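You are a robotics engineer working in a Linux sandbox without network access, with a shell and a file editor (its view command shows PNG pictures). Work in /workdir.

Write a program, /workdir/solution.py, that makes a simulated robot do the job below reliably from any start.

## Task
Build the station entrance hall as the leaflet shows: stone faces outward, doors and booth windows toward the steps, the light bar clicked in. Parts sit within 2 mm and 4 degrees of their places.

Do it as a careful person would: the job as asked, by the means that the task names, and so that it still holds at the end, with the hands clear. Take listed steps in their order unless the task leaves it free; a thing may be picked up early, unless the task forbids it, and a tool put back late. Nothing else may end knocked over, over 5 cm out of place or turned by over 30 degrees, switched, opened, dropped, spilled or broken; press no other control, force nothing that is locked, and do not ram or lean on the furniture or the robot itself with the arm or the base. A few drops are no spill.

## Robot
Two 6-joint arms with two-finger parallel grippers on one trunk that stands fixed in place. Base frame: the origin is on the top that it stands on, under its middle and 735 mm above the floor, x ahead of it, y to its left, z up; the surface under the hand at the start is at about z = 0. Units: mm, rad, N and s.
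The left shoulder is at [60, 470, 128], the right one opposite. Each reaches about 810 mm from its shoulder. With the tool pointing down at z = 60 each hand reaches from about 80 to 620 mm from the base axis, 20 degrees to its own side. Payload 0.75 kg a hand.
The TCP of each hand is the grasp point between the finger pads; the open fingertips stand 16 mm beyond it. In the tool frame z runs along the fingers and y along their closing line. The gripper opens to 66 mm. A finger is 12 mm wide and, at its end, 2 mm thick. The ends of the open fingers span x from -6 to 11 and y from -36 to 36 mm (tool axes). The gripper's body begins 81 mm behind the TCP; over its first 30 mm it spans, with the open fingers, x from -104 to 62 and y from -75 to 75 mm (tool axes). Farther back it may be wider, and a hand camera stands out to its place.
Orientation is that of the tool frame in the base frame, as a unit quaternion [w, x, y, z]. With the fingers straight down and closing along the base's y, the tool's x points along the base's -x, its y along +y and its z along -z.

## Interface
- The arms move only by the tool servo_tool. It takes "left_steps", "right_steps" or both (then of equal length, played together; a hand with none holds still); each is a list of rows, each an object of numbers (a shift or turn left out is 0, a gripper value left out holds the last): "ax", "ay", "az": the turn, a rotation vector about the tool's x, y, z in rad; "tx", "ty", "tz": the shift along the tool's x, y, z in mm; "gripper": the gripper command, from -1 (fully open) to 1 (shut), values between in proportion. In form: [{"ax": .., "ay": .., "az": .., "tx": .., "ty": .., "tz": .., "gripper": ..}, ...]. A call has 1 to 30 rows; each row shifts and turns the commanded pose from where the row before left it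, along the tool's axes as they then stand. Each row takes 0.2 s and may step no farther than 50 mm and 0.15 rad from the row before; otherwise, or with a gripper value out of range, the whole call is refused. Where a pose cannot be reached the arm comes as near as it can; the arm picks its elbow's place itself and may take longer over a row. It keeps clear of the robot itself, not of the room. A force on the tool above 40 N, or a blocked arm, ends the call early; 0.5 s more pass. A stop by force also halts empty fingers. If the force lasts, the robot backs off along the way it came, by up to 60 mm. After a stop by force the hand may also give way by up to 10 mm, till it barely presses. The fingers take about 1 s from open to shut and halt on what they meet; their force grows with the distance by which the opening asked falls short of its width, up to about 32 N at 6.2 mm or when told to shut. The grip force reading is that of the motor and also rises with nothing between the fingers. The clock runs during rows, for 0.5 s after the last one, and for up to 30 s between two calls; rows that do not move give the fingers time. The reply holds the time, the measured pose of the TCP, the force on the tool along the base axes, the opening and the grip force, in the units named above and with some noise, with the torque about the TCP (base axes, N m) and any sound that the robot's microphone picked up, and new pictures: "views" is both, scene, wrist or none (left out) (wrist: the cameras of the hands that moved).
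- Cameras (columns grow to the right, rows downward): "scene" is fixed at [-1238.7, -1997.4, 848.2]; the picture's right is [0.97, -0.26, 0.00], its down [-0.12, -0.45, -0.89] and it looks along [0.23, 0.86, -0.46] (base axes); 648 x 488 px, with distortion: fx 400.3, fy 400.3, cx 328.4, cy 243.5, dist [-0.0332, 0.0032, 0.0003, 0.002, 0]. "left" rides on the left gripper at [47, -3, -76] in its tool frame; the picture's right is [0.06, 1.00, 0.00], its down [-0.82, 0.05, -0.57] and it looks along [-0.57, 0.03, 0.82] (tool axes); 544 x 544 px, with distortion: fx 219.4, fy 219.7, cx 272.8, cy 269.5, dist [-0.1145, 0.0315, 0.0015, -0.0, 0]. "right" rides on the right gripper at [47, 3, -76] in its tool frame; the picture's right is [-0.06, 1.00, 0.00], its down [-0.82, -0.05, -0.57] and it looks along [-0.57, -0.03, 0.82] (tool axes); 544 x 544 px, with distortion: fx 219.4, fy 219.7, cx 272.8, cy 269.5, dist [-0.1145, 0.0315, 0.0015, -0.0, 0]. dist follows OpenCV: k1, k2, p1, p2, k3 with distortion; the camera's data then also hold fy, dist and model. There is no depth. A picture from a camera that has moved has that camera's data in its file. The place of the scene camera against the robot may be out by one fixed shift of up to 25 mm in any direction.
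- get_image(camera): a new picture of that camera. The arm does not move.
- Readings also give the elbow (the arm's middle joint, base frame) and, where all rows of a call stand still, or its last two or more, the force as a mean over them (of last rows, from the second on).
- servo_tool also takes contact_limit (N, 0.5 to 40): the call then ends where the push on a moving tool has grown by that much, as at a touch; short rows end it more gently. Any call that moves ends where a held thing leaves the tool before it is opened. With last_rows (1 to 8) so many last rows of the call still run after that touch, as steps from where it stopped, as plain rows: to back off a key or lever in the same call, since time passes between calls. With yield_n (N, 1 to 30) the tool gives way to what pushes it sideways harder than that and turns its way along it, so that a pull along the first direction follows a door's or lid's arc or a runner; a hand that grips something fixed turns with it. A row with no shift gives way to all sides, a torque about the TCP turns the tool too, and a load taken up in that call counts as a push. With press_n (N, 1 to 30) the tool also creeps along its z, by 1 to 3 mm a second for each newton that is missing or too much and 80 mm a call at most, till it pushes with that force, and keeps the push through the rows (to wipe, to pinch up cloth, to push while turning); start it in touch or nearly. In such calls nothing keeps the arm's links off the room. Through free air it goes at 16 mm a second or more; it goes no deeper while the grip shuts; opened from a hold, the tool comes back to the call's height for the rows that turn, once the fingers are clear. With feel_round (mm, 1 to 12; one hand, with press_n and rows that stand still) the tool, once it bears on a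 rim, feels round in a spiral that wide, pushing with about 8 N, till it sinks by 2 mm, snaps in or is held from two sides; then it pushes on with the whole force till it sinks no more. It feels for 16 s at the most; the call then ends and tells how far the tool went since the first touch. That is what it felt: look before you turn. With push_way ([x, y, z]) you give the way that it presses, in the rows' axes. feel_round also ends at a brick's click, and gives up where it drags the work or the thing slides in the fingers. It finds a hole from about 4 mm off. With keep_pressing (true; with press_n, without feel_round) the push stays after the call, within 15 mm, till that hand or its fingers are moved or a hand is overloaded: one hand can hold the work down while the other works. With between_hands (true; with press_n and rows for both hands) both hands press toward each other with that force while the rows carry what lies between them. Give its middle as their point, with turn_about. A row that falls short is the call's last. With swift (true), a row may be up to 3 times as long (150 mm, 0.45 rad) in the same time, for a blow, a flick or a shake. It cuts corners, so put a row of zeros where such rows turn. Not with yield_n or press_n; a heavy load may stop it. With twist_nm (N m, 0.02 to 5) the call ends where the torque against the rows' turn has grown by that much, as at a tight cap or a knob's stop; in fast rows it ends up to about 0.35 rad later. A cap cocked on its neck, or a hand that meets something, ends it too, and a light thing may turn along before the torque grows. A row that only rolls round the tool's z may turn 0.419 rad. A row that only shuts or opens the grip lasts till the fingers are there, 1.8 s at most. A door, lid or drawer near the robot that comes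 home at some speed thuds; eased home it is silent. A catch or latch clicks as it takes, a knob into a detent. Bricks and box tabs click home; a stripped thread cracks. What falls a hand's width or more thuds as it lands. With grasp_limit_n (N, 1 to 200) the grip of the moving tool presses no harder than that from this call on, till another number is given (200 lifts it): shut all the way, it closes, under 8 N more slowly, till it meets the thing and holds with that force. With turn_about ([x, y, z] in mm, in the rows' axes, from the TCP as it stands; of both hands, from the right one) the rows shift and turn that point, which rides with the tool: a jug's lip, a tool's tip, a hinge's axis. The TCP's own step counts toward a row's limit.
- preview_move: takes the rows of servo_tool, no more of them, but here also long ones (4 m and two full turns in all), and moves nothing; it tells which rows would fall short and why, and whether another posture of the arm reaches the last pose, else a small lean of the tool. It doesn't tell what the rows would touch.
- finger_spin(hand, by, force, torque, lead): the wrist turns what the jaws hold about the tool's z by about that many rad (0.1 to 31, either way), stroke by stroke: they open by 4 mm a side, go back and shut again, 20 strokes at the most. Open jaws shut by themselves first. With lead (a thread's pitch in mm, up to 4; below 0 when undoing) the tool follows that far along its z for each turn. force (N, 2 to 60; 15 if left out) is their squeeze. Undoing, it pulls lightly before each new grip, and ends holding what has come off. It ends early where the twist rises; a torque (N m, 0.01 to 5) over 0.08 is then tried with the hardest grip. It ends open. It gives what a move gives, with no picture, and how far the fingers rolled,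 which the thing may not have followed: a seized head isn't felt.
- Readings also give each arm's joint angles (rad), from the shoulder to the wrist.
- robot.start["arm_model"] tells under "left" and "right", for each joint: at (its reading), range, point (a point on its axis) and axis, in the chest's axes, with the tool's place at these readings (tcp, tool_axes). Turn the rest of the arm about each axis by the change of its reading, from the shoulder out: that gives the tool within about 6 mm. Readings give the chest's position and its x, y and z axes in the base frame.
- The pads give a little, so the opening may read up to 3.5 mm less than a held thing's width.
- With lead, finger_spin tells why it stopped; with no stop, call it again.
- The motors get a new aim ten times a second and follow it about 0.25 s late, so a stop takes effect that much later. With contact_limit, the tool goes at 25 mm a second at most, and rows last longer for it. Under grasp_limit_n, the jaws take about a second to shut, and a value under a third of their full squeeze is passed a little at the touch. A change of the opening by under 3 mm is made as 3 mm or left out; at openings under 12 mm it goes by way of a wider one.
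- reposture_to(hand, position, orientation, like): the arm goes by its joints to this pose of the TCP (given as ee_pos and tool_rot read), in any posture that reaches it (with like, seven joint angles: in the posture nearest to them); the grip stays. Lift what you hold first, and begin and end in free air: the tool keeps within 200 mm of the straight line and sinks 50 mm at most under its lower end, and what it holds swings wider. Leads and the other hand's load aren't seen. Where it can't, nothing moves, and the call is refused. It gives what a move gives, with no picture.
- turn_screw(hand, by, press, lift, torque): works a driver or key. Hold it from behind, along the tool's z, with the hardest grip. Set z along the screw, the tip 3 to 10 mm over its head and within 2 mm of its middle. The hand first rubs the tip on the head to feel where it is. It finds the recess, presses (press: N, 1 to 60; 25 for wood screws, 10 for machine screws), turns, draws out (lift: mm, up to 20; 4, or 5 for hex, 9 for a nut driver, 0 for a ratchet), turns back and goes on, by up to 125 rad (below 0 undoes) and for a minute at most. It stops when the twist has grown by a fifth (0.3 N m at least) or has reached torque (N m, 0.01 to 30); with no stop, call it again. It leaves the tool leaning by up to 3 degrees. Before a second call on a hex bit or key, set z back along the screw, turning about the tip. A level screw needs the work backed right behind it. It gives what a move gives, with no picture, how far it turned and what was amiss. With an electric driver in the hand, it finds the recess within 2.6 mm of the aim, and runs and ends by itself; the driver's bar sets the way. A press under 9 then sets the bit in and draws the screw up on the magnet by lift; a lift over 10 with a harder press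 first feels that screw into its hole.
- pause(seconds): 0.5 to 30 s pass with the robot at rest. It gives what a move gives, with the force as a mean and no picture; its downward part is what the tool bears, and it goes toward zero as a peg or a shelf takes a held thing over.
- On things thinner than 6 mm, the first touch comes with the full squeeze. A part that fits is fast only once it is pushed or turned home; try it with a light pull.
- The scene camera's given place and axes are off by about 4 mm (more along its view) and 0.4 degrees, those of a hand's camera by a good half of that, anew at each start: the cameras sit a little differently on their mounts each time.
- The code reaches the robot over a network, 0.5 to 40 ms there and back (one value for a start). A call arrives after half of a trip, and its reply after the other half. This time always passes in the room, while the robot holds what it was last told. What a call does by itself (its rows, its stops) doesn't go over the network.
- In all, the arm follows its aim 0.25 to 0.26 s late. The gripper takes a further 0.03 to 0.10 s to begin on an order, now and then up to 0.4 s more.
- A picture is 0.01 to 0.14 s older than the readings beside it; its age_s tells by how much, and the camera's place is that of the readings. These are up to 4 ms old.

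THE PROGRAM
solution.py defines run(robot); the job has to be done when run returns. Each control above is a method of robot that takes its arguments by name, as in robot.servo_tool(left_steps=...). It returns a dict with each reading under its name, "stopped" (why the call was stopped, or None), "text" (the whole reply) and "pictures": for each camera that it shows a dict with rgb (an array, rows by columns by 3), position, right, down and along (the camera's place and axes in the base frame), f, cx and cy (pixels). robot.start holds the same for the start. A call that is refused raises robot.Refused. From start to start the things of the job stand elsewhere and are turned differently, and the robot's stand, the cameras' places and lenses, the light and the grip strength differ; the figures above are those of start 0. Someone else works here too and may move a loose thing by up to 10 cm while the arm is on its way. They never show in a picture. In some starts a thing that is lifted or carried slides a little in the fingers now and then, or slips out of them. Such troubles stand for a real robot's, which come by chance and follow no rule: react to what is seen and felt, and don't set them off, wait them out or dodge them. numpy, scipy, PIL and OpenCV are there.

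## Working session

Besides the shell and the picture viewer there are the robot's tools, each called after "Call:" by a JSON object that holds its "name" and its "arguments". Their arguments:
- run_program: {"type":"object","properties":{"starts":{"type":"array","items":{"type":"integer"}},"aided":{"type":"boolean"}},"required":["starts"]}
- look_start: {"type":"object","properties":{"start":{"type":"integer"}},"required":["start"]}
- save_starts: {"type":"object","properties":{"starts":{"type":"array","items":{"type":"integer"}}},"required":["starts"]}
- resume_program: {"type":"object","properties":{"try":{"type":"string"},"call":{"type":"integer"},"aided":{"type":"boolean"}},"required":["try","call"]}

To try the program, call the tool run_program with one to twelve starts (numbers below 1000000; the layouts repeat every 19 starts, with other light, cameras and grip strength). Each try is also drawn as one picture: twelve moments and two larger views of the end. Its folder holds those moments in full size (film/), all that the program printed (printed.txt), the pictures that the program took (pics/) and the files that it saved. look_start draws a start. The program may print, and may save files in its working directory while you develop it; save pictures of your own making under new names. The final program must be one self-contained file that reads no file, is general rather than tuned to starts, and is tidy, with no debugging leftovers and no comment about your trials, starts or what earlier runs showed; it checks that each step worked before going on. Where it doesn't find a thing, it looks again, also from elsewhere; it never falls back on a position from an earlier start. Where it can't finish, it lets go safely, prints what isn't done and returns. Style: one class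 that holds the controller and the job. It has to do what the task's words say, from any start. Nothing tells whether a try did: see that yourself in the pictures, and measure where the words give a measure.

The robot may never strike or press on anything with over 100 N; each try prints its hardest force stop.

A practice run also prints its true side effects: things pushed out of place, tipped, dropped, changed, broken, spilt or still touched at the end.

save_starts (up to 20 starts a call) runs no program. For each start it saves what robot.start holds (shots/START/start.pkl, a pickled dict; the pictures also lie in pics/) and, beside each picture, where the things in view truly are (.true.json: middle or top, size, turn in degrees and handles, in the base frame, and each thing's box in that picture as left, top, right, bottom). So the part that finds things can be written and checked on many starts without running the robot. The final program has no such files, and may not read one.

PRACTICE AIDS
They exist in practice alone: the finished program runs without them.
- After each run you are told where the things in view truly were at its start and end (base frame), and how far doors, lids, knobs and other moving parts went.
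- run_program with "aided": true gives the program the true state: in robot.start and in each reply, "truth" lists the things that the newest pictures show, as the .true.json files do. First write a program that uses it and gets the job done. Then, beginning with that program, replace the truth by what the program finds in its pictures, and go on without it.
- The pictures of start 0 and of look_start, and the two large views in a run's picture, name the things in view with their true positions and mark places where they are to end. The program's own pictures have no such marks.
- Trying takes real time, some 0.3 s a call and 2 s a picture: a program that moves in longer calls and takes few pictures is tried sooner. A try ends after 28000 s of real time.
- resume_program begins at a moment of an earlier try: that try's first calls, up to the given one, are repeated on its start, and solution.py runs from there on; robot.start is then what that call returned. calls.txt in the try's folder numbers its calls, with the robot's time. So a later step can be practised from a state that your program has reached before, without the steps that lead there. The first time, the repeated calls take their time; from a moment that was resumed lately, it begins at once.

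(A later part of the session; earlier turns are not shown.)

```bash
cd /workdir && cat src/c_steps.py src/d_vision.py src/d_vision2.py
```

```text
# ----------------------------------------------------------- grips and steps

FINGER_GAP, HOVER = 6.0, 40.0
ASKEW = 35 * DEG  # a small part turns this far into fingers that have no room to meet it squarely
UPRIGHT, SIDES = np.eye(3), [spin(v * np.pi / 2) for v in (X, Y, -X, -Y)]
PAD = np.mgrid[-3:8.1:1.5, 0:1, 3.5:16:1.5].reshape(3, -1).T
PAD_MIDDLE = np.array([2.5, 0, 11])
# Where a part may be pinched: point, closing axes, width, the tips' reach past the point, cost.
PINCHES = {
    'bench': [((0, 0, 10), [X], 35, 3.5, 0), ((0, 0, 8), [Y], 14, 2, 2)],
    'booth': [((0, 0, 30), [X], 32, 6, 0), ((0, 0, 30), [Y], 20, 6, 0.5),
              ((0, 0, 16), [X], 30, 5, 2), ((0, 0, 16), [Y], 18, 5, 2)],
    'window wall': [((0, 0, 84), [Y], 7, 7, 0)],
    'door wall': [((0, 0, 84), [Y], 7, 7, 0)],
    'side wall': [((0, 0, 84), [Y], 7, 7, 0), ((0, 0, 70), [X], 46, 3, 4)],
    'column': [((0, 0, 86), [X, Y], 12, 6, 0), ((0, 0, 60), [X, Y], 12, 6, 4)],
    'ceiling frame': [((0, -14, 12), [Y], 16, 6, 0)],
    'light bar': [((x, 0, 5), [Y], 13, 3, abs(x) / 14) for x in (0, -58, 58)],
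    'roof': [((0, 0, 38), [X, Y], 32, 6, 0)],
    'turret': [((0, 0, 30), [X, Y], 28, 6, 0), ((0, 0, 17), [X, Y], 24, 6, 0.5)],
    'dome': [((0, 0, 8), [spin(Z * k * 15 * DEG) @ X for k in range(12)], 24, 4, 0),
             ((0, 0, 8.4), [spin(Z * k * 30 * DEG) @ (0.8, 0, 0.6) for k in range(12)], 27.5, 4, 1)]}


def grips_of(form):
    """The ways to hold a part, the handiest first; hold is the part's pose in the tool's frame."""
    if hasattr(form, 'grips'):
        return form.grips
    grips = []
    for point, axes, width, reach, cost in PINCHES[form.name]:
        pads = np.vstack([PAD + Y * side * (width / 2 - 1.5) for side in (-1, 1)])
        for axis, pitch, side, less in product(axes, np.arange(-180, 180, 10) * DEG, (1, -1), (0, 2.5, 5)):
            along = spin(axis * pitch) @ (axis * axis[2] - Z) / np.sqrt(1 - axis[2] ** 2)
            R = np.c_[np.cross(side * axis, along), side * axis, along]
            G = frame(point - R @ (2.5, 0, 16 - reach + less), R)
            if (gap(form, carry(G, pads)) < 0).sum() < 12:
                continue
            turnable = max(form.high) < 45 and axis is Y and abs(pitch) < 0.4
            for askew in (0, -1, 1)[:1 + 2 * turnable]:
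                H, opening = upright(0, 0, 0, askew * ASKEW) @ G, min(width + 2 * FINGER_GAP + 14 * abs(askew), 66)
                palm, *fingers = (gap(form, cloud([b])).min() for b in hand_bodies(H, opening))
                if palm > 6 and min(fingers) > 2:
                    grips.append(Record(hold=inverse(H), point=np.array(point), axis=side * axis, width=width, opening=opening,
                                        cost=cost + 3 * min(abs(pitch), 1) ** 2 + 0.6 * less + 6 * abs(askew)))
    form.grips = sorted(grips, key=lambda grip: grip.cost)
    return form.grips


def rests_of(form):
    """The rotations in which a part stands firm, other than upright."""
    sizes = np.abs(SIDES) @ (form.high - form.low)
    return [R for R, size in zip(SIDES, sizes) if size[2] < 3 * size.min()]


def points_down(G):
    """Whether a tool comes from high enough, with its jaws level enough, to work on the table."""
    return G[2, 2] < -0.45 and abs(G[2, 1]) < 0.5


def squared(hold, grip):
    """A part's pose in the tool's frame once the flat pads have centred and squared it."""
    R = spin(np.cross(hold[:3, :3] @ grip.axis, Y)) @ hold[:3, :3]
    return frame(carry(hold, grip.point) * (1, 0, 1) - R @ grip.point, R)


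def step(form, base, x, y, z, yaw=0, depth=SOCKET_DEPTH):
    """A part's place on the part below it; it enters its seat by depth."""
    return Record(form=form, base=base, place=upright(x, y, z, yaw * DEG), depth=depth)


STEPS = ([step(BENCH, PLATE, x, 18, -5) for x in (44.1, -44.1)]
         + [step(BOOTH, PLATE, 0, 30, -5), step(WINDOW_WALL, PLATE, 0, 50.1, -5, 180),
            step(SIDE_WALL, PLATE, -80.3, 18, -5, -90), step(SIDE_WALL, PLATE, 80.3, 18, -5, 90),
            step(DOOR_WALL, PLATE, 0, -14.2, -5)]
         + [step(COLUMN, PLATE, x, -48.3, -5) for x in COLUMN_XS[::-1]]
         + [step(FRAME, PLATE, 0, 0, 95, depth=6), step(BAR, FRAME, 0, 19, 6.6, depth=10.7),
            step(ROOF, FRAME, 0, 0, 17.3, depth=4.7), step(TURRET, ROOF, 0, 0, 38.3, depth=5.5),
            step(DOME, TURRET, 0, 0, 36.4, depth=6.6)])


def site_of(step):
    """A step's place in the plate's frame."""
    below = [other for other in STEPS if other.form is step.base]
    return site_of(below[0]) @ step.place if below else step.place


def turns_of(form, T):
    return [T @ upright(0, 0, 0, 2 * np.pi * k / form.turns) for k in range(form.turns)]


def misfit(form, T, goal):
    """How far a part's foot is beside its goal at most, how far above it, and its tilt in degrees."""
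    foot = form.box[::2] * (1, 1, 0) * (form is not DOME)
    way = carry(T, foot) - carry(goal, foot)
    return np.abs(way @ goal[:3, :2]).max(), way[:, 2].max(), np.arccos(min(T[:3, 2] @ goal[:3, 2], 1)) / DEG
# -------------------------------------------------------------------- vision

COLUMNS = 544
LIGHTS = ((0.35, 0.75), (0.55, 1), (0.9, 1.05))  # on upright and on level faces: dim, usual, bright
SPAN = 8.0  # so many pixels along an edge count as one measurement


def project(lens, points):
    """The pixels of points given in the camera's frame."""
    fx, fy, cx, cy, k1, k2, p1, p2 = lens
    z = np.maximum(points[..., 2], 1e-3)
    x, y = points[..., 0] / z, points[..., 1] / z
    r = np.minimum(x * x + y * y, 9)
    g = 1 + r * (k1 + k2 * r)
    return np.stack([fx * (x * g + 2 * p1 * x * y + p2 * (r + 2 * x * x)) + cx,
                     fy * (y * g + p1 * (r + 2 * y * y) + 2 * p2 * x * y) + cy], -1)


def rays_of(lens, pixels):
    rays = np.concatenate([(pixels - lens[2:4]) / lens[:2], np.ones_like(pixels[..., :1])], -1)
    for _ in range(20):
        rays[..., :2] -= 0.9 * (project(lens, rays) - pixels) / lens[:2]
    return rays / np.linalg.norm(rays, axis=-1, keepdims=True)


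def pick(image, pixels):
    pixels = pixels.astype(np.float32)
    return cv2.remap(image, pixels[..., 0], pixels[..., 1], cv2.INTER_CUBIC,
                     borderMode=cv2.BORDER_REPLICATE).astype(np.float32)


def outline(view, thing, others):
    """The edge points of a body that should show in a view, with their expected contrast."""
    s, M = thing.shape, inverse(view.T) @ thing.T
    P = carry(M, s.points)
    front1, front2 = (((n @ M[:3, :3].T) * P).sum(1) < 0 for n in (s.n1, s.n2))
    uv = project(view.lens, P)
    k = np.flatnonzero(((front1 != front2) | (front1 & ((s.n1 * s.n2).sum(1) < 0.8))) & (P[:, 2] > 10)
                       & (uv.min(1) > 5) & (uv[:, 0] < COLUMNS - 6) & (uv[:, 1] < 440))
    P, uv, along = P[k], uv[k], s.along[k] @ M[:3, :3].T
    tangent = (project(view.lens, P + 0.1 * along) - uv) / 0.1
    length = np.linalg.norm(tangent, axis=1) + 1e-9
    normal = tangent[:, ::-1] * (-1, 1) / length[:, None]
    side = np.cross(P, along)
    side /= np.linalg.norm(side, axis=1, keepdims=True) + 1e-9
    rate = ((project(view.lens, P + 0.2 * side) - uv) * normal).sum(1, keepdims=True) / 0.2 + 1e-9
    probes = np.vstack([P + side / rate * d for d in (-1, 1, 0, -4, 4)])
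    distance = np.linalg.norm(probes, axis=1)
    bodies = [thing] + [b for b in others if b is not thing] + view.screens
    rays = probes / distance[:, None] @ view.T[:3, :3].T
    hit = cast(bodies, view.T[:3, 3], rays)
    reach, who, stuff, distance, slant = (a.reshape(5, -1) for a in (*hit[:3], distance, -(rays * hit[3]).sum(1)))
    dim, usual, bright = (shade(hit[2], hit[3], light).reshape(5, len(k), 3) for light in LIGHTS)
    contrast = usual[1] - usual[0]
    ok = ((reach[2] > distance[2] - 0.6) & (stuff != HIDDEN).all(0) & (who[:2] == 0).any(0)
          & ((who[:2] != 0).any(0) | (slant[:2] > 0.2).all(0)) & (length > 0.2) & (np.abs(contrast).max(1) > 12)
          & ((who[:2] == 0) | (reach[:2] > distance[2] - 1.5)).all(0))
    extremes = np.where((stuff[0] == stuff[1])[:, None], contrast, [dim[1] - bright[0], bright[1] - dim[0]])
    extremes *= (stuff[:2] != ANY).all(0)[:, None]
    return Record(view=view, thing=thing, index=k[ok], points=s.points[k[ok]], uv=uv[ok],
                  normal=normal[ok], extremes=extremes[:, ok], gain=(side * rate)[ok], depth=P[ok, 2],
                  span=np.minimum(length[ok], SPAN) / SPAN)


def find_edges(line, reach, count=4):
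    """Adds to an outline the offsets and strengths of the edges found across it."""
    steps = np.arange(-reach - 1.5, reach + 1.6, 0.5)
    across = line.uv[:, None] + steps[:, None] * line.normal[:, None]
    tangent = line.normal[:, None, ::-1] * (1, -1)
    profile = sum(pick(line.view.image, across + s * tangent) for s in (-1, 0, 1)) / 3
    light = (np.maximum(profile, 0) / 255) ** 2.2
    after, before = light[:, 3:] + light[:, 2:-1], light[:, 1:-2] + light[:, :-3]
    slope = np.linalg.norm(after - before, axis=2) * (np.einsum('nkc,enc->enk', after - before, line.extremes) >= 0).any(0)
    a, b, c = slope[:, :-2], slope[:, 1:-1], slope[:, 2:]
    strength = b * 58 * ((after + before).mean(2)[:, 1:-1] / 4 + 0.004) ** -0.545
    strength *= (b > a) & (b >= c) & (strength > 5)
    place = steps[2:-3] + 0.25 + 0.25 * np.clip((a - c) / np.minimum(a - 2 * b + c, -1e-6), -2, 2)
    best = np.argsort(-strength, 1)[:, :count]
    line.offsets = np.take_along_axis(place, best, 1)
    line.strengths = np.minimum(np.abs(np.take_along_axis(strength, best, 1)), 60) ** 1.5
    return line


def agreement(line, M, sigma):
    """Each outline point's miss in pixels and its weight, with the body at M in the camera."""
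    P = carry(M, line.points)
    miss = line.offsets - ((line.gain * P).sum(1) * line.depth / P[:, 2])[:, None]
    weight = line.strengths * np.exp(-0.5 * (miss / sigma) ** 2)
    total = weight.sum(1)
    return (weight * miss).sum(1) / (total + 1e-9), total / (total + 40)


def leverage(line, item):
    """How far a nudge of the line's body, or of its view, moves each point across the outline."""
    P, g = carry(line.thing.T, line.points), line.gain @ line.view.T[:3, :3].T
    return np.c_[g, np.cross(P - item.T[:3, 3], g)] * (1 if item is line.thing else -1)


def fit(views, things, others):
    """Moves the views, and the things that are free, till outlines and pictures agree.

    The search across the outlines begins as wide as the poses are in doubt and then narrows. Each view
    and thing gets the count of its measurements, the share of them that were found, and its covariance.
    """
    free = [item for item in views + things if item.info is not None]
    slot = {id(item): slice(6 * i, 6 * i + 6) for i, item in enumerate(free)}
    world = list({id(b): b for b in things + others}.values())
    for scale in (1, 0.4, 0.16, 0.06):
        lines = [line for view in views for thing in things for line in [outline(view, thing, world)] if len(line.uv)]
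        for line in lines:
            line.free = [item for item in (line.thing, line.view) if item.info is not None]
            spread = sum(((J @ np.linalg.inv(item.info)) * J).sum(1).mean()
                         for item in line.free for J in [leverage(line, item)])
            line.sigma = scale * min(np.sqrt(spread), 7)
            find_edges(line, max(round(2 * line.sigma), 3))
        for shrink in (1, 0.75, 0.55):
            H, pull = np.zeros((6 * len(free),) * 2), np.zeros(6 * len(free))
            for item in free:
                H[slot[id(item)], slot[id(item)]] = item.info
                pull[slot[id(item)]] = item.info @ offset(item.prior, item.T)
            for line in lines:
                sigma = max(line.sigma, 1.3) * shrink
                line.miss, line.weight = agreement(line, inverse(line.view.T) @ line.thing.T, sigma)
                J = np.zeros((len(line.uv), len(pull)))
                for item in line.free:
                    J[:, slot[id(item)]] = leverage(line, item)
                weighted = J.T * line.span * line.weight / sigma ** 2
                H += weighted @ J
                pull += weighted @ line.miss
            step = np.linalg.solve(H, pull)
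            for item in free:
                item.T = nudge(item.T, step[slot[id(item)]])
        if all(line.sigma <= 1.3 for line in lines):
            break
    spread = np.linalg.inv(H)
    for item in views + things:
        own = [line for line in lines if item is line.thing or item is line.view]
        item.count = sum(line.span.sum() for line in own)
        item.share = sum(line.span @ line.weight for line in own) / max(item.count, 1)
        item.spread = spread[slot[id(item)], slot[id(item)]] if item.info is not None else None
    return lines

# Searching goes by colour: a pose scores where its pixels fit the part better than they fit
# what is known to stand there. Colours are binned by red/green, blue/green and brightness.

TONE_LOW, TONE_STEP, TONE_BINS = np.array([-0.9, -0.9, 2.5]), np.array([0.03, 0.03, 0.1]), (60, 42, 32)
STRANGE = 5.0
ROWS = 400
# What is known is rendered in cells of two by two pixels; CELLS holds each pixel's cell.
CELL_CENTRES = np.stack(np.meshgrid(np.arange(0.5, COLUMNS, 2), np.arange(0.5, ROWS, 2)), -1).reshape(-1, 2)
CELLS = (np.arange(ROWS)[:, None] // 2 * (COLUMNS // 2) + np.arange(COLUMNS) // 2).ravel()


def tone(rgb):
    r, g, b = np.moveaxis(np.log(rgb + 4.0), -1, 0)
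    return np.stack([r - g, b - g, (r + g + b) / 3], -1)


def greenest(rgb):
    """The colour of the greenest tenth of a picture."""
    pixels = cv2.resize(rgb[:ROWS], None, fx=1 / 8, fy=1 / 8, interpolation=cv2.INTER_AREA).reshape(-1, 3)
    return np.median(pixels[np.argsort(tone(pixels)[:, 0])[len(pixels) // 30:len(pixels) // 7]], 0)


def facing(normal_z):
    return (normal_z > 0.25).astype(int) + (normal_z > 0.7)


def oddness_table():
    """How odd each binned colour is for each stuff, on an upright, a sloping and a level face."""
    tones = TONE_LOW + (np.indices(TONE_BINS).reshape(3, -1).T + 0.5) * TONE_STEP
    table = np.zeros((len(COLOURS), 3, len(tones)), np.float32)
    for stuff, (level, shadow) in product(range(len(COLOURS)), enumerate((1, 0.45, 0))):
        usual = tone(COLOURS[stuff])
        hue = 0.035 + 0.03 * shadow + 0.13 * np.abs(usual[:2]).max() + 0.05 * max(4.5 - usual[2], 0)
        miss = tones - usual - shadow * np.array([0.01, -0.08, -0.66])
        miss /= np.c_[np.full((len(miss), 2), hue), np.where(miss[:, 2] < 0, 0.45, 0.2 + 0.15 * shadow)]
        table[stuff, level] = np.minimum(2.5 * np.log1p((miss ** 2).sum(1) / 3) + 0.5 * shadow, STRANGE)
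    table[ANY] = 1.5
    return table


ODDNESS = oddness_table()


def digest(view, bodies):
    """Renders the known bodies into a view and bins its colours, freed of their cast."""
    view.rays = (rays_of(view.lens, CELL_CENTRES) @ view.T[:3, :3].T).astype(np.float32)
    view.reach = np.full(len(view.rays), np.inf, np.float32)
    view.stuff, view.level = np.zeros((2, len(view.rays)), np.int8)
    paint(view, view.screens + bodies)
    tones = tone(view.image[:ROWS])
    plain = np.isin(view.stuff, (MAT, TABLE))
    tints = (tones[::2, ::2].reshape(-1, 3) - tone(COLOURS)[view.stuff])[plain]
    tints = tints[(np.abs(tints) < (0.2, 0.16, 0.6)).all(1)]
    tones -= np.median(tints, 0) + (0, 0, 0.02) if len(tints) > 2000 else 0
    view.bins = np.ravel_multi_index(np.moveaxis(((tones - TONE_LOW) / TONE_STEP).astype(int), -1, 0),
                                     TONE_BINS, 'clip').ravel().astype(np.int32)


def paint(view, bodies):
    reach, _, stuff, normal = cast(bodies, view.T[:3, 3], view.rays)
    k = reach < view.reach
    view.reach[k], view.stuff[k], view.level[k] = reach[k], stuff[k], facing(normal[k, 2])
    view.odd = None


def sight(view, points):
    """The pixel's index for points in the camera's frame, and whether nothing known hides them."""
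    u, v = np.moveaxis((project(view.lens.astype(np.float32), points) + 0.5).astype(int), -1, 0)
    inside = (points[..., 2] > 10) & (u >= 0) & (u < COLUMNS) & (v >= 0) & (v < ROWS)
    pixel = (v * COLUMNS + u) * inside
    distance = np.sqrt(np.einsum('...i,...i', points, points))
    return pixel, inside & (distance < view.reach[CELLS[pixel]] + 6), distance


def oddness(view):
    """How odd each pixel is for the known bodies at it or next to it, lit or in shadow."""
    if view.odd is None:
        view.odd, width = STRANGE, COLUMNS // 2
        for step in (0, -1, 1, -width, width):
            cell = np.clip(CELLS + step, 0, len(view.stuff) - 1)
            lit, shaded = (ODDNESS[view.stuff[cell], level, view.bins] for level in (view.level[cell], 0))
            view.odd = np.minimum(view.odd, np.minimum(lit, shaded + 0.5) + 0.5 * bool(step))
    return view.odd


def evidence(views, form, poses, thin=1):
    """For each pose of a shape, how much better it explains the views, and its area in them."""
    points, normals, stuffs, areas = (a[::thin] for a in vars(form.skin).values())
    gain, area = np.zeros((2, len(poses)))
    level = facing(poses[:, 2, :3] @ normals.T)
    for view in views:
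        M = (inverse(view.T) @ poses).astype(np.float32)
        middle = M[:, :3, :3] @ form.middle + M[:, :3, 3]
        k = np.flatnonzero((middle[:, 2] > 0) & (middle[:, 1] < middle[:, 2]) & ((middle ** 2).sum(1) < 520 ** 2))
        turn = M[k, :3, :3].transpose(0, 2, 1)
        P = points.astype(np.float32) @ turn + M[k, None, :3, 3]
        pixel, seen, distance = sight(view, P)
        slant = np.maximum(-np.einsum('...i,...i', P, normals.astype(np.float32) @ turn), 0) / distance
        weight = seen * slant * areas * thin * (view.lens[0] / np.maximum(distance, 100)) ** 2
        gain[k] += (weight * (oddness(view)[pixel] - ODDNESS[stuffs, level[k], view.bins[pixel]])).sum(1)
        area[k] += weight.sum(1)
    return gain, area


def promise(views, form, points):
    """How well the colours seen at each point speak for a shape there."""
    best = ODDNESS[np.unique(form.skin.stuffs)].min((0, 1))
    total, count = np.zeros((2, len(points)))
    for view in views:
        pixel, seen, distance = sight(view, carry(inverse(view.T), points).astype(np.float32))
        seen &= distance < 520
        total += seen * (oddness(view)[pixel] - best[view.bins[pixel]] - 1)
        count += seen
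    return np.maximum(total / (count + 1.5), 0)


def marks(views, thing):
    """Two votes on a part: that its front is where it is taken to be, and that it has red doors.

    The booth's front has the windows; a wall's stone face has light pediments over the upper windows.
    """
    if thing.shape is BOOTH:
        return np.subtract(*evidence(views, BOOTH, np.array([thing.T, thing.T @ HALF_TURN]))[0]) / 100, 0
    if 'wall' not in thing.shape.name:
        return 0, 0
    bays, votes = BAYS[np.abs(BAYS) < thing.shape.high[0]], np.zeros(2)
    spots = ((-3, 87.5), (3, 87.5), (-15.3, 87.5), (15.3, 87.5), (-4, 29), (4, 29))
    for view, side in product(views, (-1, 1)):
        M = inverse(view.T) @ thing.T
        P = carry(M, [[(x + dx, 3.2 * side, z) for dx, z in spots] for x in bays])
        _, seen, distance = sight(view, P)
        red, _, light = tone(pick(view.image, project(view.lens, P))).T
        weight = np.maximum(-side * P[:, 0] @ M[:3, 1] / distance[:, 0] - 0.3, 0)
        relief = light[:2].mean(0) - light[2:4].mean(0)
        votes += (-side * (weight * seen[:, :4].all(1)) @ np.clip(relief / 0.06 - 1, -1, 1),
                  (weight * seen[:, 4:].all(1) * (np.abs(bays) < 40)) @ np.clip(red[4:].mean(0) / 0.2 - 1, -1, 1))
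    return votes


def spun(poses, turns, form):
    """Poses turned about the shape's middle by rotation vectors in world axes."""
    result = poses.copy()
    result[:, :3, :3] = Rotation.from_rotvec(turns).as_matrix() @ poses[:, :3, :3]
    result[:, :3, 3] += (poses[:, :3, :3] - result[:, :3, :3]) @ form.middle
    return result


def jittered(poses, spread, random):
    """Poses nudged at random with this covariance."""
    x = random.multivariate_normal(np.zeros(6), spread, len(poses))
    result = poses.copy()
    result[:, :3, :3] = Rotation.from_rotvec(x[:, 3:]).as_matrix() @ poses[:, :3, :3]
    result[:, :3, 3] += x[:, :3]
    return result


def evolve(poses, rate, vary, rounds=14, keep=24):
    """Improves poses by varying the best of them, by less and less; returns the best one."""
    scores = rate(poses, 5)
    poses = poses[np.argsort(-scores)[:keep * 6]]
    scores = rate(poses, 1)
    for scale in np.geomspace(1, 0.12, rounds):
        best = np.argsort(-scores)[:max(int(keep * scale), 5)]
        young = vary(poses[np.resize(best, 130)], scale)
        poses, scores = np.vstack([poses[best], young]), np.r_[scores[best], rate(young, 1)]
    return poses[scores.argmax()]
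```

```bash
cd /workdir && cat src/e_control.py src/f_plan.py
```

```text
# ---------------------------------------------------------------- controller

# Spreads of an arm's errors: joint zeros, sag per N m, the shoulder's pose, the camera's mount.
ARM_SPREADS = np.r_[[3 * DEG] * 6, [0.3 * DEG] * 6, 3, 3, 4, [0.4 * DEG] * 3, [2.5] * 3, [0.3 * DEG] * 3]
# The first sight of the plate fixes the world's frame, so both shoulders may be off together.
COMMON_ERROR = np.zeros((3, 48))
COMMON_ERROR[0, [12, 36]] = COMMON_ERROR[1, [13, 37]] = 40
COMMON_ERROR[2, [17, 41, 36]] = np.array([1, 1, -2 * SHOULDER['left'][1]]) * 5 * DEG
ERROR_PRIOR = np.diag(np.tile(ARM_SPREADS, 2) ** 2) + COMMON_ERROR.T @ COMMON_ERROR
JOINT_LEVERS = np.array([450, 450, 350, 200, 250, 100])
MARGINS = (18, 8)
EASY = 3.0  # the cost below which a grip counts as easy
MOST_SLIDE = 12.0  # a part that has slid farther in the fingers is set down and taken anew
RESERVE = 6.0  # a way must stay allowed if the hand comes this much nearer to its shoulder
SAG = 15.0  # the room that is kept under a carried part, in case it slides
SQUEEZES = {'turret': 13}  # in N, for parts with an edge that would dig into the pads
MODEL_NOISE = np.linalg.inv(tightness(0.25, 0.06))
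STIFFNESS = np.array([43, 265, 227, 10, 37, 10]) * 1100.0  # of the joints, in N mm per rad
# How tightly a placed part keeps its pose; how a held one does, if it sits firm and if it has slid.
SOCKET_SLACK, STOREY_SLACK = tightness((0.35, 0.35, 0.2), (0.6, 0.6, 0.3)), tightness((1.5, 1.5, 0.4), (0.2, 0.2, 0.4))
FIRM, SLID = tightness((1, 0.35, 1), (0.5, 1.5, 0.35)), tightness((4, 0.5, 4), (0.8, 7, 0.5))
PECKS = [0 * X, 0 * X] + [spin(Z * k * 2.4) @ Y * (1 + 0.08 * k) for k in range(14)]
HOMES = {'right': frame((270, -430, 260), downward(0)),
         'left': frame((250, 400, 260), downward(-40 * DEG, 20 * DEG))}
# Where to look for the plate; bearing, slant and distance of the looks at it; spots and bearings of a survey.
PLATE_LOOKS = ((330, -250), (330, -420), (330, -80), (220, -250))
CALIBRATION_LOOKS = {'right': ((0, 10, 330), (60, 20, 290), (120, 0, 270), (170, -15, 270), (60, -20, 280),
                               (-30, 20, 280), (-80, 0, 260)),
                     'left': ((-65, 35, 390), (-45, 45, 370), (-85, 50, 360))}
SURVEYS = {'right': ((250, -480, 0), (440, -470, -30), (130, -280, 60), (120, -80, 60), (270, -30, 30), (430, -40, 60)),
           'left': ((130, 110, -60), (280, 130, -90), (440, 130, -30), (380, 40, -90))}


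class Trouble(Exception):
    """A step did not work."""


class Builder:
    """Drives the robot and builds the hall."""

    def __init__(self, robot):
        self.robot = robot
        self.random = np.random.default_rng(1)
        self.errors, self.doubt, self.fixes = np.zeros(48), ERROR_PRIOR, []
        self.arms = [Record(name=name, slot=slice(24 * i, 24 * i + 24), aim=None, held=None, hold=None, greens=[])
                     for i, name in enumerate(HANDS)]
        self.right, self.left = self.arms
        self.read(robot.start)
        for arm in self.arms:
            picture = robot.start['pictures'][arm.name]
            u, _, v = np.linalg.svd(np.c_[picture['right'], picture['down'], picture['along']])
            arm.mount = inverse(chain(arm.name, arm.q)[0]) @ frame(picture['position'], u @ v)
            arm.lens = np.r_[picture['f'], picture['fy'], picture['cx'], picture['cy'], picture['dist'][:4]]
        self.scenery, self.keep_out = [body(form, frame()) for form in ROOM], [body(UNSEEN, frame())]
        self.plate, self.things, self.views, self.mirages = None, [], [], {}
        self.reserve, self.deposits = RESERVE, []

    # ---- readings and calibration

    def read(self, reply):
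        """Takes in a reply; the joint angles are sharpened by the pose that comes with them."""
        self.reply = reply
        for arm in self.arms:
            q = np.delete(reply[arm.name + '_joint angles'], 2) * JOINT_SIGNS[arm.name]
            turn = Rotation.from_quat(np.roll(reply[arm.name + '_tool_rot'], -1)).as_matrix()
            T, points, axes = chain(arm.name, q)
            J = jacobian(points, axes, T[:3, 3])
            weighted = J.T @ tightness(0.08, 0.05)
            miss = offset(frame(reply[arm.name + '_ee_pos'], turn), T)
            arm.q = q + np.linalg.solve(weighted @ J + np.eye(6) / 0.0004 ** 2, weighted @ miss)
            arm.aim = arm.q if arm.aim is None else arm.aim
            arm.opening = reply[arm.name + '_grip_width']
            arm.force = np.array(reply[arm.name + '_contact_force'])
            if arm.held is not None:
                arm.held.T = self.tool(arm) @ arm.hold

    def shoulder_error(self, arm):
        return nudge(frame(SHOULDER[arm.name]), self.errors[arm.slot][12:18]) @ frame(-SHOULDER[arm.name])

    def joint_error(self, arm, q):
        return self.errors[arm.slot][:6] + self.errors[arm.slot][6:12] * gravity_torques(arm.name, q)

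    def tool(self, arm, q=None):
        """Where the tool truly is at these joint readings."""
        q = arm.q if q is None else q
        return self.shoulder_error(arm) @ chain(arm.name, q + self.joint_error(arm, q))[0]

    def eye(self, arm):
        """The camera's pose in the tool's frame."""
        return nudge(arm.mount, self.errors[arm.slot][18:])

    def readings_for(self, arm, T, limits=EASY_RANGE):
        """The joint readings at which the tool is truly at T, or None out of range."""
        q = joints_of(arm.name, inverse(self.shoulder_error(arm)) @ T)
        if q is None:
            return None
        q = q - self.joint_error(arm, q - self.joint_error(arm, q))
        q[5] = (q[5] + np.pi) % (2 * np.pi) - np.pi
        return q if ((q > limits[0]) & (q < limits[1])).all() else None

    def camera(self, arm, q):
        """The camera's pose at these readings and how it depends on the arm's errors."""
        B = self.shoulder_error(arm)
        T, points, axes = chain(arm.name, q + self.joint_error(arm, q))
        T = B @ T
        C = T @ self.eye(arm)
        J = jacobian(carry(B, points), axes @ B[:3, :3].T, C[:3, 3])
        rates = np.zeros((6, len(self.errors)))
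        rates[:, arm.slot] = np.hstack([J, J * gravity_torques(arm.name, q), lever(SHOULDER[arm.name], C),
                                        np.kron(np.eye(2), T[:3, :3])])
        return C, rates

    def learn(self, view):
        """Refits the arms' errors, given one more view whose true pose has been found."""
        seen = np.linalg.inv(view.spread) - view.info
        place = nudge(view.T, np.linalg.solve(seen + 1e-4 * np.eye(6), view.info @ offset(view.T, view.prior)))
        self.fixes.append((view.arm, view.q, place, np.linalg.solve(np.eye(6) + seen @ MODEL_NOISE, seen)))
        early = sum(arm is view.arm for arm, *_ in self.fixes) < 6
        for _ in range(3 if early else 1):
            H = np.linalg.inv(ERROR_PRIOR)
            pull = -H @ self.errors
            for arm, q, T, info in self.fixes:
                C, J = self.camera(arm, q)
                miss = offset(T, C)
                weighted = J.T @ info / (1 if early else 1 + miss @ info @ miss / 60)
                H, pull = H + weighted @ J, pull + weighted @ miss
            self.doubt = np.linalg.inv(H)
            self.errors = self.errors + self.doubt @ pull
        for fixture in self.scenery[1:len(ROOM)]:
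            fixture.T = self.shoulder_error(self.right)

    def blank(self, arm, q):
        """The view that an arm's camera has at these readings, still without a picture."""
        C, J = self.camera(arm, q)
        screens = [b for each in self.arms for b in self.limbs(each, q if each is arm else each.q, each.opening)]
        return Record(arm=arm, q=q, lens=arm.lens, T=C, prior=C, screens=screens,
                      info=np.linalg.inv(J @ self.doubt @ J.T + 4 * MODEL_NOISE))

    def snap(self, arm):
        """A view with its picture. Each camera's gains are set by the mat, which fills much of its first ones."""
        view = self.blank(arm, arm.q)
        rgb = self.robot.get_image(camera=arm.name)['pictures'][arm.name]['rgb']
        arm.greens = (arm.greens + [greenest(rgb)])[:5]
        lack = np.log(1.05 * COLOURS[MAT] / np.maximum(np.median(arm.greens, 0), 1))
        view.image = np.minimum(rgb * np.exp(lack - np.clip(lack, -0.08, 0.08)) + 0.5, 255).astype(np.uint8)
        return view

    # ---- motion

    def rows(self, arm, poses, stretch=1):
        """The steps of the tool that lead its command through these poses."""
        rows, T = [], chain(arm.name, arm.aim)[0]
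        for pose in poses:
            way = offset(pose, T)
            n = int(max(np.linalg.norm(way[:3]) / 48, np.linalg.norm(way[3:]) / 0.145) / stretch) + 1
            for _ in range(n):
                row = np.r_[way[:3] @ T[:3, :3], way[3:] @ T[:3, :3]] / n
                rows.append(dict(zip(('tx', 'ty', 'tz', 'ax', 'ay', 'az'), row.tolist())))
                T = nudge(T, way / n)
        return rows

    def send(self, arm, aims, rest=0, **options):
        """Plays joint aims as rows; returns why the robot stopped early, if it did."""
        rows = self.rows(arm, [chain(arm.name, aim)[0] for aim in aims])
        rows += [{'tz': 0.0}] * rest
        for i in range(0, len(rows), 30):
            self.read(self.robot.servo_tool(**{arm.name + '_steps': rows[i:i + 30]}, **options))
            if 'out of reach' in self.reply['text']:
                arm.aim = arm.q + FRICTION_MIDDLE
                raise Trouble('the arm fell short')
            if self.reply['stopped']:
                break
        arm.aim = aims[-1] if len(aims) else arm.aim
        return self.reply['stopped']

    def follow(self, arm, path, rest=0, touching=False, **options):
        """Leads the joints along a path of readings, each ahead by the lag that friction causes."""
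        aims, at, aim, lead = [], arm.q, arm.aim, arm.aim - arm.q
        for q in path:
            moves = np.abs(q - at) > 0.05 * DEG
            lead = np.where(moves, FRICTION_MIDDLE + np.sign(q - at) * FRICTION_BAND, lead)
            aim, at = np.where(moves, q + lead, aim), np.where(moves, q, at)
            aims.append(aim)
        stopped = self.send(arm, aims, rest, **options)
        if stopped:
            arm.aim = arm.q + FRICTION_MIDDLE
        elif not touching:
            lag = arm.aim - arm.q
            lag = np.where(moves, lag + 0.6 * (lead - lag), lag)
            arm.aim = arm.q + np.clip(lag, FRICTION_MIDDLE - 1.3 * FRICTION_BAND,
                                      FRICTION_MIDDLE + 1.3 * FRICTION_BAND)
        return stopped

    def straight(self, arm, start, goal, step=30):
        """The readings along a straight way of the tool, or None where they leave the range."""
        way = offset(goal, start)
        n = int(max(np.linalg.norm(way[:3]) / step, np.linalg.norm(way[3:]) / (step * 0.004))) + 1
        path = [self.readings_for(arm, nudge(start, way * (i + 1) / n), FULL_RANGE) for i in range(n)]
        return None if any(q is None for q in path) else path

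    def glide(self, arm, goal, step=30, **options):
        path = self.straight(arm, self.tool(arm), goal, step)
        if path is None:
            raise Trouble('a pose is out of reach')
        return self.follow(arm, path, **options)

    def grip(self, arm, opening, **options):
        order = float(np.clip(1 - opening / 33, -1, 1))
        self.read(self.robot.servo_tool(**{arm.name + '_steps': [{'gripper': order}]}, **options))


    # ---- planning

    def limbs(self, arm, q, opening):
        """The hand and the forearm as bodies, at these readings."""
        B = self.shoulder_error(arm)
        T, points, axes = chain(arm.name, q + self.joint_error(arm, q))
        forearm = frame(points[3], np.c_[np.cross(axes[4], axes[3]), axes[4], axes[3]])
        return hand_bodies(B @ T, opening) + [body(LOWER_ARM, B @ forearm)]

    def obstacles(self, arm, but=None, things=None):
        other = self.other(arm)
        return (self.scenery + self.keep_out + self.limbs(other, other.q, other.opening)
                + [thing for thing in things or self.things if thing is not but and thing is not arm.held])

    def room(self, arm, path, sag=0):
        """The clearance of the arm, and of what it holds even if that slides down by sag, at these readings."""
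        clouds = []
        for q in path:
            bodies = self.limbs(arm, q, arm.opening)
            load = carry(bodies[0].T @ arm.hold, arm.held.shape.probes) if arm.held else np.zeros((0, 3))
            clouds.append(np.vstack([cloud(bodies), load, load[::2] - Z * sag]))
        return clearance(np.array(clouds), self.obstacles(arm))

    def leg(self, arm, a, b, margin, sag):
        """Readings from one stop to the next, closer together where it is tight; None if it is too tight.

        From an end to a stop above it the tool only has to keep its clearance, and if the arm is long enough,
        it rises before it bends aside.
        """
        path = np.linspace(a.q, b.q, int(np.abs(b.q - a.q) @ JOINT_LEVERS / 22) + 2)
        if a.end is b.end:
            rise = a.rise + b.rise
            bend = [self.readings_for(arm, shifted(a.end, rise * (t ** 2.5, t ** 2.5, t)), FULL_RANGE)
                    for t in np.linspace(0, 1, int(np.abs(rise).sum() / 9) + 2)]
            if all(q is not None for q in bend):
                path = np.array(bend[::-1] if a.rise.any() else bend)
        moves = np.abs(np.diff(path, axis=0))
        way = np.r_[0, np.cumsum(moves @ JOINT_LEVERS)] * (a.end is not b.end)
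        need = np.minimum(margin, np.minimum(a.room + 0.15 * way, b.room + 0.15 * (way[-1] - way)) - 1.5)
        if len(path) > 3 and (self.room(arm, path[3::6], sag) < need[3::6]).any():
            return None
        room = self.room(arm, path, sag)
        if (room < need).any():
            return None
        times = np.maximum(moves @ JOINT_LEVERS / np.clip(3 * room[1:], 20, 75), moves.max(1) / 0.14)
        times = np.r_[0, np.cumsum(times + 1e-6)]
        ticks = np.linspace(0, times[-1], int(times[-1]) + 2)[1:]
        return list(np.array([np.interp(ticks, times, joint) for joint in path.T]).T) + [b.q]

    def routes(self, arm, start, goal, margins, sag):
        """Clear ways between two sets of readings, by way of stops above them; roomy and short ones first."""
        ends, legs = [], {}
        for q in (start, goal):
            T = self.tool(arm, q)
            backs = (0, 70, 150) if nearness(T[:3, 3], SHOULDER[arm.name]) > 270 else (0, -40, -100)
            rises = [Z * up + inward(arm.name, T) * back for up, back in product((25, 70, 120, 190), backs)]
            stops = [Record(q=q, rise=0 * Z, end=T)]
            stops += [Record(q=via, rise=rise, end=T) for rise in rises for via in [self.readings_for(arm, shifted(T, rise))]
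                      if via is not None and np.abs(via - q).max() < 1.5]
            for stop, room in zip(stops, self.room(arm, [stop.q for stop in stops], sag)):
                stop.room = room
            ends.append([stop for stop in stops if stop.q is q or stop.room > 8])
        ways = [[ends[0][0], a, b, ends[1][0]] for a, b in product(*ends)]
        ways.sort(key=lambda way: (np.abs(np.diff([stop.q for stop in way], axis=0)) @ JOINT_LEVERS).sum())
        for margin, way in product(margins, ways):
            pairs = {(id(a), id(b), margin): (a, b, margin) for a, b in zip(way, way[1:]) if a is not b}
            for key in sorted(pairs, key=lambda key: key not in legs):
                if key not in legs:
                    legs[key] = self.leg(arm, *pairs[key], sag)
                if legs[key] is None:
                    break
            else:
                yield [q for key in pairs for q in legs[key]]

    def allowed(self, arm, path):
        """Whether the robot finds that this path from here keeps clear of its own body."""
        picks = np.unique((np.linspace(0, 1, 28) ** 1.3 * (len(path) - 1)).round().astype(int))
        poses = [chain(arm.name, path[i] + FRICTION_MIDDLE)[0] for i in picks]
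        poses = [shifted(T, inward(arm.name, T) * min(1.5 * i, self.reserve)) for i, T in enumerate(poses)]
        rows = self.rows(arm, poses, 20)
        try:
            return 'every row is in reach' in self.robot.preview_move(**{arm.name + '_steps': rows})['text']
        except self.robot.Refused:
            return True

    def travel(self, arm, goal, then=()):
        """Takes the arm to these readings by a clear way; False if there is none."""
        demands = [(MARGINS, SAG), ((8, 4), 0)] if arm.held else [(MARGINS, 0)]
        for path in islice((path for demand in demands for path in self.routes(arm, arm.q, goal, *demand)), 3):
            if self.allowed(arm, path + list(then)):
                if self.follow(arm, path):
                    raise Trouble('the arm was stopped on its way: ' + self.reply['stopped'])
                return True
        return False

    def viewpoints(self, arm, target, distances, bearing=None, slants=(0, 20, 40)):
        """Readings from which the hand's camera sees the target, with the camera's place."""
        toward = np.arctan2(*(target - SHOULDER[arm.name])[1::-1])
        for distance, slant, turn in product(distances, slants, (0, -40, 40, -80, 80, -130, 130)):
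            R = downward((toward if bearing is None else bearing) + turn * DEG, slant * DEG)
            sight = np.array([0, -0.55, 1]) / np.hypot(0.55, 1)
            T = frame(target - R @ carry(self.eye(arm), sight * distance), R)
            q = self.readings_for(arm, T)
            if q is not None:
                yield q, carry(T, self.eye(arm)[:3, 3])
```

```bash
cd /workdir && cat src/g_find.py src/h_survey.py
```

```text
    # ---- finding things

    def floor(self, points):
        """The height of the table, the mat or the plate under these points."""
        if self.plate is None:
            return np.full(points.shape[:-1], MAT_TOP)
        heights, local = np.zeros(points.shape[:-1]), carry(inverse(self.plate.T), points)[..., :2]
        for s, top in ((MAT_BOARD, MAT_TOP), (PLATE, PLATE_TOP)):
            heights[((local > s.low[:2]) & (local < s.high[:2])).all(-1)] = top
        return heights

    def grounded(self, form, poses):
        """These poses, raised or lowered till the shape touches the floor."""
        probes = form.probes[::len(form.probes) // 150 + 1]
        points = np.vstack([probes, form.corners]) @ poses[:, :3, :3].transpose(0, 2, 1) + poses[:, None, :3, 3]
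        poses[:, 2, 3] -= (points[..., 2] - self.floor(points)).min(1)
        return poses

    def search(self, views, form, spots, rest, wrong):
        """The pose on the floor near these spots, and away from the wrong places, that best explains the views.

        The shape is tried lying as in the rotation rest and leaning from there; without rest, upright.
        """
        rng, size, n = self.random, form.high - form.low, 1200
        poses = spun(np.tile(frame() if rest is None else frame(R=rest), (n, 1, 1)), rng.uniform(0, 7, (n, 1)) * Z, form)
        inner = form.middle + 0.8 * (rng.choice(form.skin.points, n) - form.middle)
        poses[:, :3, 3] = rng.choice(spots, n) - (poses[:, :3, :3] @ inner[..., None])[..., 0]

        def vary(parents, scale):
            m = len(parents)
            turns = rng.normal(size=(m, 3)) * scale * 12 / (size.max() * 0.4 + 25)
            turns[:, :2] *= 0.6 * (rng.random((m, 1)) < 0.4) * (rest is not None)
            turns[:, 2] += (rng.random(m) < 0.15) * rng.integers(1, 4, m) * np.pi / 2
            young = spun(parents, turns, form)
            young[:, :2, 3] += rng.normal(size=(m, 2)) * rng.random((m, 1)) * scale * (6 + size.max() / 10)
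            return self.grounded(form, young)

        def rate(poses, thin):
            middles = poses[:, :3, :3] @ form.middle + poses[:, :3, 3]
            return evidence(views, form, poses, thin)[0] - 1e6 * (nearness(middles, wrong) < 20)

        return evolve(self.grounded(form, poses), rate, vary)

    def likely_spots(self, views, form, near, wrong):
        """Places on the floor, drawn by how well their colours speak for the shape."""
        spots = np.mgrid[-20:560:5.0, -700:400:5.0, 0:1].reshape(3, -1).T
        spots = spots[(nearness(spots, wrong) > 25) & (near is None or nearness(spots, near) < 20 + max(form.high))]
        if not len(spots):
            return spots
        spots[:, 2] = self.floor(spots)
        hope = np.max([promise(views, form, spots + Z * h) for h in {7, max(0.6 * form.high[2], 7)}], 0) ** 3
        return self.random.choice(spots, 500, p=hope / hope.sum()) if hope.any() else spots[:0]

    def find_plate(self, view):
        """Looks for the base plate in a view, and sets up the work board around it."""
        wrong = []
        digest(view, self.scenery + [body(MAT_EVERYWHERE, frame())])
        for _ in range(4):
            spots = self.likely_spots([view], PLATE, None, wrong)
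            if not len(spots):
                break
            T = self.search([view], PLATE, spots, None, wrong)
            self.plate = body(PLATE, T, place=T)
            self.scenery += [body(form, T) for form in BOARD] + [self.plate]
            if self.align(view) and np.linalg.norm(carry(view.prior @ inverse(view.T), T[:3, 3]) - T[:3, 3]) < 50:
                self.learn(view)
                return True
            view.T = view.prior
            self.plate, self.scenery = None, self.scenery[:len(ROOM)]
            wrong += list(carry(T, np.mgrid[-75:76:25, -50:51:25, 0:1].reshape(3, -1).T))
        return False

    def align(self, view):
        """Finds where a view was truly taken from, by what is known to be in it; False if it can't."""
        spread = np.linalg.inv(view.info)
        doubt = np.sqrt(np.trace(spread[3:, 3:]) + np.trace(spread[:3, :3]) / 300 ** 2)
        known = [self.plate] + [thing for thing in self.things if thing.done or view.arm is self.left]
        if doubt > 1.2 * DEG:
            def vary(parents, scale):
                slips = self.random.multivariate_normal(np.zeros(6), spread, len(parents))
                return np.array([view.T @ inverse(nudge(view.T, x * scale * 0.4)) for x in slips]) @ parents

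            blind = Record(**vars(view))
            digest(blind, self.scenery[:len(ROOM) + 1])
            blind.reach[blind.stuff != HIDDEN] = np.inf
            seeming = evolve(vary(np.tile(self.plate.T, (2500, 1, 1)), 2.5),
                             lambda poses, thin: evidence([blind], PLATE, poses, thin)[0], vary)
            view.T = self.plate.T @ inverse(seeming) @ view.T
            fit([view], [self.plate], self.scenery + self.things)
            fit([view], known, self.scenery + self.things)
        fit([view], known, self.scenery + self.things)
        return view.share > (0.7 if doubt > 1.2 * DEG else 0.6) and view.count > 25

    def register(self, view):
        """Learns from a view where it shows enough of what is known."""
        if self.align(view):
            self.learn(view)
        else:
            view.T = view.prior

    def refine(self, views, thing, info):
        """Fits a loose thing's pose to views that are taken as true."""
        thing.prior, thing.info = thing.T, info
        fit([Record(**dict(vars(view), info=None)) for view in views], [thing], self.scenery + self.things)
        thing.info = None
        if thing.T[2, 2] > np.cos(3 * DEG):
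            level = frame(thing.T[:3, 3], spin(Z * heading(thing.T)))
            thing.T = shifted(level, (thing.T[:3, :3] - level[:3, :3]) @ thing.shape.middle)

    def appraise(self, views, form, T):
        """A part fitted to digested views from this pose, with a merit from 0 to about 1."""
        thing, level = body(form, T, done=False, racked=False), T[2, 2] > 0.9999
        self.refine(views, thing, tightness((4, 4, 1), (0.05, 0.05, 6) if level else 6))
        front, doors = marks(views, thing)
        if front < -0.25 * level:
            thing.T = thing.T @ HALF_TURN
        thing.front = abs(front)
        (gain,), (area,) = evidence(views, form, thing.T[None])
        outlined = thing.share > 0.68 and thing.count > 60 and area > 1500 and gain > 0
        coloured = gain > max((0.5 if form is BAR else 0.9) * area, 300)
        plausible = (outlined or coloured) and (doors > 0) == (form is DOOR_WALL)
        afloat = max(abs(thing.T[2, 3] - self.grounded(form, thing.T[None].copy())[0, 2, 3]) - 3, 0)
        thing.merit = plausible * (thing.share + 0.05 * (gain / (area + 1) - 2) + 0.07 * level - 0.03 * afloat)
        return thing

    def locate(self, views, form, guess=None, wrong=(), strict=False):
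        """One more part of this shape in the digested views, near the guessed pose if there is one; or None."""
        wrong, near = list(wrong), None if guess is None else carry(guess, form.middle)
        racks = [self.plate.T @ upright(x, y, MAT_TOP - PLATE_TOP) for w, _, x, y in RACKS
                 if abs(2 * form.high[0] - w) < 1 and form.high[2] > 90]
        tries = []
        for T in sorted(racks, key=lambda T: -evidence(views, form, T[None])[0][0])[:2] if guess is None else [guess]:
            tries.append(self.appraise(views, form, T))
            if tries[-1].merit > (0.45 if guess is None else 0.65) and max(form.high) > 50:
                tries[-1].racked = guess is None
                return tries[-1]
        rests = [spin(v * np.pi / 2) for v in (0 * X, X, 2 * X, Y, -X, -Y)[:{1: 6, 2: 4}.get(form.turns, 3)]]
        for _ in range(3 if near is None and not strict else 1):
            spots = self.likely_spots(views, form, near, wrong)
            for rest in ([None] + rests) * bool(len(spots)):
                tries.append(self.appraise(views, form, self.search(views, form, spots, rest, wrong)))
                if tries[-1].merit > 0.8 and near is None:
                    break
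            best = max(tries, key=lambda thing: thing.merit, default=None)
            if best is None or best.merit > (0.72 if strict else 0.46):
                return best
            wrong += [carry(thing.T, form.middle) for thing in tries]
        return None

    # ---- looking

    def other(self, arm):
        return self.left if arm is self.right else self.right

    def go_home(self, arm):
        home = self.readings_for(arm, HOMES[arm.name])
        return np.abs(home - arm.q).max() < 0.1 or self.travel(arm, home)

    def park(self, arm):
        if not self.go_home(arm):
            raise Trouble(f'the {arm.name} arm has no clear way back')

    def look(self, arm, target, distances, bearing=None, slants=(0, 20, 40), apart=(), blockers=()):
        """A view of the target from a free place that is apart from others, or None."""
        self.park(self.other(arm))
        for q, place in self.viewpoints(arm, target, distances, bearing, slants):
            sightline = (target - place) / np.linalg.norm(target - place)
            hidden = cast(blockers, place, sightline[None])[0][0] < sightline @ (target - place)
            if not hidden and nearness(place, apart) > 90 and self.room(arm, [q])[0] > 12 and self.travel(arm, q):
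                view = self.snap(arm)
                if self.plate is not None:
                    self.register(view)
                return view
        return None

    def calibrate(self, arm, need):
        """Looks at the plate from several sides, till the arm's errors are known."""
        looks = CALIBRATION_LOOKS[arm.name]
        for tries, (bearing, slant, distance) in enumerate(looks * 2):
            if tries >= len(looks) and sum(fix[0] is arm for fix in self.fixes) >= need:
                break
            distance += 35 * (tries >= len(looks))
            view = self.look(arm, self.plate.T[:3, 3], distance + np.array([0, 40, 90]), bearing * DEG, (slant, slant + 15))
            self.views += [view] * (view is not None)
        if sum(fix[0] is arm for fix in self.fixes) < need:
            raise Trouble(f'the {arm.name} camera cannot be set against the plate')

    def set_up(self):
        """Finds the plate, calibrates both arms on it, and finds the parts."""
        for x, y in PLATE_LOOKS:
            view = self.look(self.right, np.array([x, y, 0]), (380, 340), 0) if self.plate is None else None
            if view is not None:
                self.find_plate(view)
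        if self.plate is None:
            raise Trouble('the base plate is not in sight')
        self.calibrate(self.right, 6)
        self.survey(self.right, 0)
        self.calibrate(self.left, 3)
        for thing in [thing for thing in self.things if thing.merit < 0.6]:
            self.inspect(thing)
        if self.missing():
            self.survey(self.left, 0)
        self.keep_out = []

    def missing(self):
        """The shapes of the parts that are not accounted for, the largest first."""
        forms = [s.form for s in STEPS]
        for thing in self.things:
            del forms[[form is thing.shape for form in forms].index(True)]
        return sorted(forms, key=lambda form: -form.skin.areas.sum())

    def survey(self, arm, turn):
        """Looks over an arm's side of the table, and takes in the missing parts that show."""
        for x, y, bearing in SURVEYS[arm.name]:
            view = self.look(arm, np.array([x, y, 0]), (280, 320, 370), (bearing + turn) * DEG)
            self.views += [view] * (view is not None)
        self.take_in(self.views)

    def take_in(self, views):
        for view in views:
            digest(view, self.scenery + self.things)
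        for strict in (True, False):
            for form in self.missing():
                thing = self.locate(views, form, None, self.mirages.get(form.name, []), strict)
                if thing is not None:
                    self.things.append(thing)
                    for view in views:
                        paint(view, [thing])

    def forget(self, thing):
        self.things = [other for other in self.things if other is not thing]

    def close_views(self, thing):
        """Two views of a part from close by; the first one of the booth is at its front or back."""
        form, views = thing.shape, []
        middle = carry(thing.T, form.middle)
        distances = np.array([130, 170, 220]) + 0.6 * max(form.high)
        arms = sorted(self.arms, key=lambda arm: nearness(middle, SHOULDER[arm.name]) - 120 * (arm is self.right))
        for arm, slants in ((arms[0], (40, 20, 0) if form is BOOTH else (10, 30, -15)), (arms[0], (-15, 10, 30, 50)),
                            (arms[1], (30, 10, 50))):
            if len(views) < 2:
                face = thing.T[:3, 1] * np.sign(thing.T[:3, 1] @ (middle - SHOULDER[arm.name]))
                bearing = np.arctan2(face[1], face[0]) if form is BOOTH and not views else None
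                view = self.look(arm, middle, distances, bearing, slants, [v.T[:3, 3] for v in views],
                                 [other for other in self.things if other is not thing])
                views += [view] * (view is not None)
        return views

    def inspect(self, thing):
        """Looks at a loose part from close by; returns it as it is found now, or None."""
        form, views = thing.shape, self.close_views(thing)
        self.forget(thing)
        for view in views:
            digest(view, self.scenery + self.things)
        found = self.locate(views, form, thing.T) if views else None
        if found is None and views:
            found = self.locate(views, form)
        if found is None:
            self.mirages[form.name] = [carry(thing.T, form.middle)] + self.mirages.get(form.name, [])[:1]
        else:
            if found.T[:3, 1] @ thing.T[:3, 1] < -0.9 and ('wall' in form.name or found.front < thing.front):
                found.T = found.T @ HALF_TURN
            found.front = max(found.front, thing.front)
            self.things.append(found)
        return found

    def loose(self, form):
        """A loose part of this shape, just seen from close by; the table is searched for it if need be."""
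        searches = [(arm, turn) for turn in (0, 50, -50) for arm in self.arms]
        while True:
            for _ in range(3):
                things = [thing for thing in self.things if thing.shape is form and not thing.done]
                if things:
                    thing = min(things, key=lambda t: (t.racked, nearness(t.T[:3, 3], SHOULDER['right'])))
                    thing = thing if thing.racked else self.inspect(thing)
                    if thing is not None:
                        thing.racked = False
                        return thing
            if not searches:
                raise Trouble(f'the {form.name} is not in sight')
            arm, turn = searches.pop(0)
            self.views = self.views[-8:] * (len(searches) < 5)
            self.survey(arm, turn)
```

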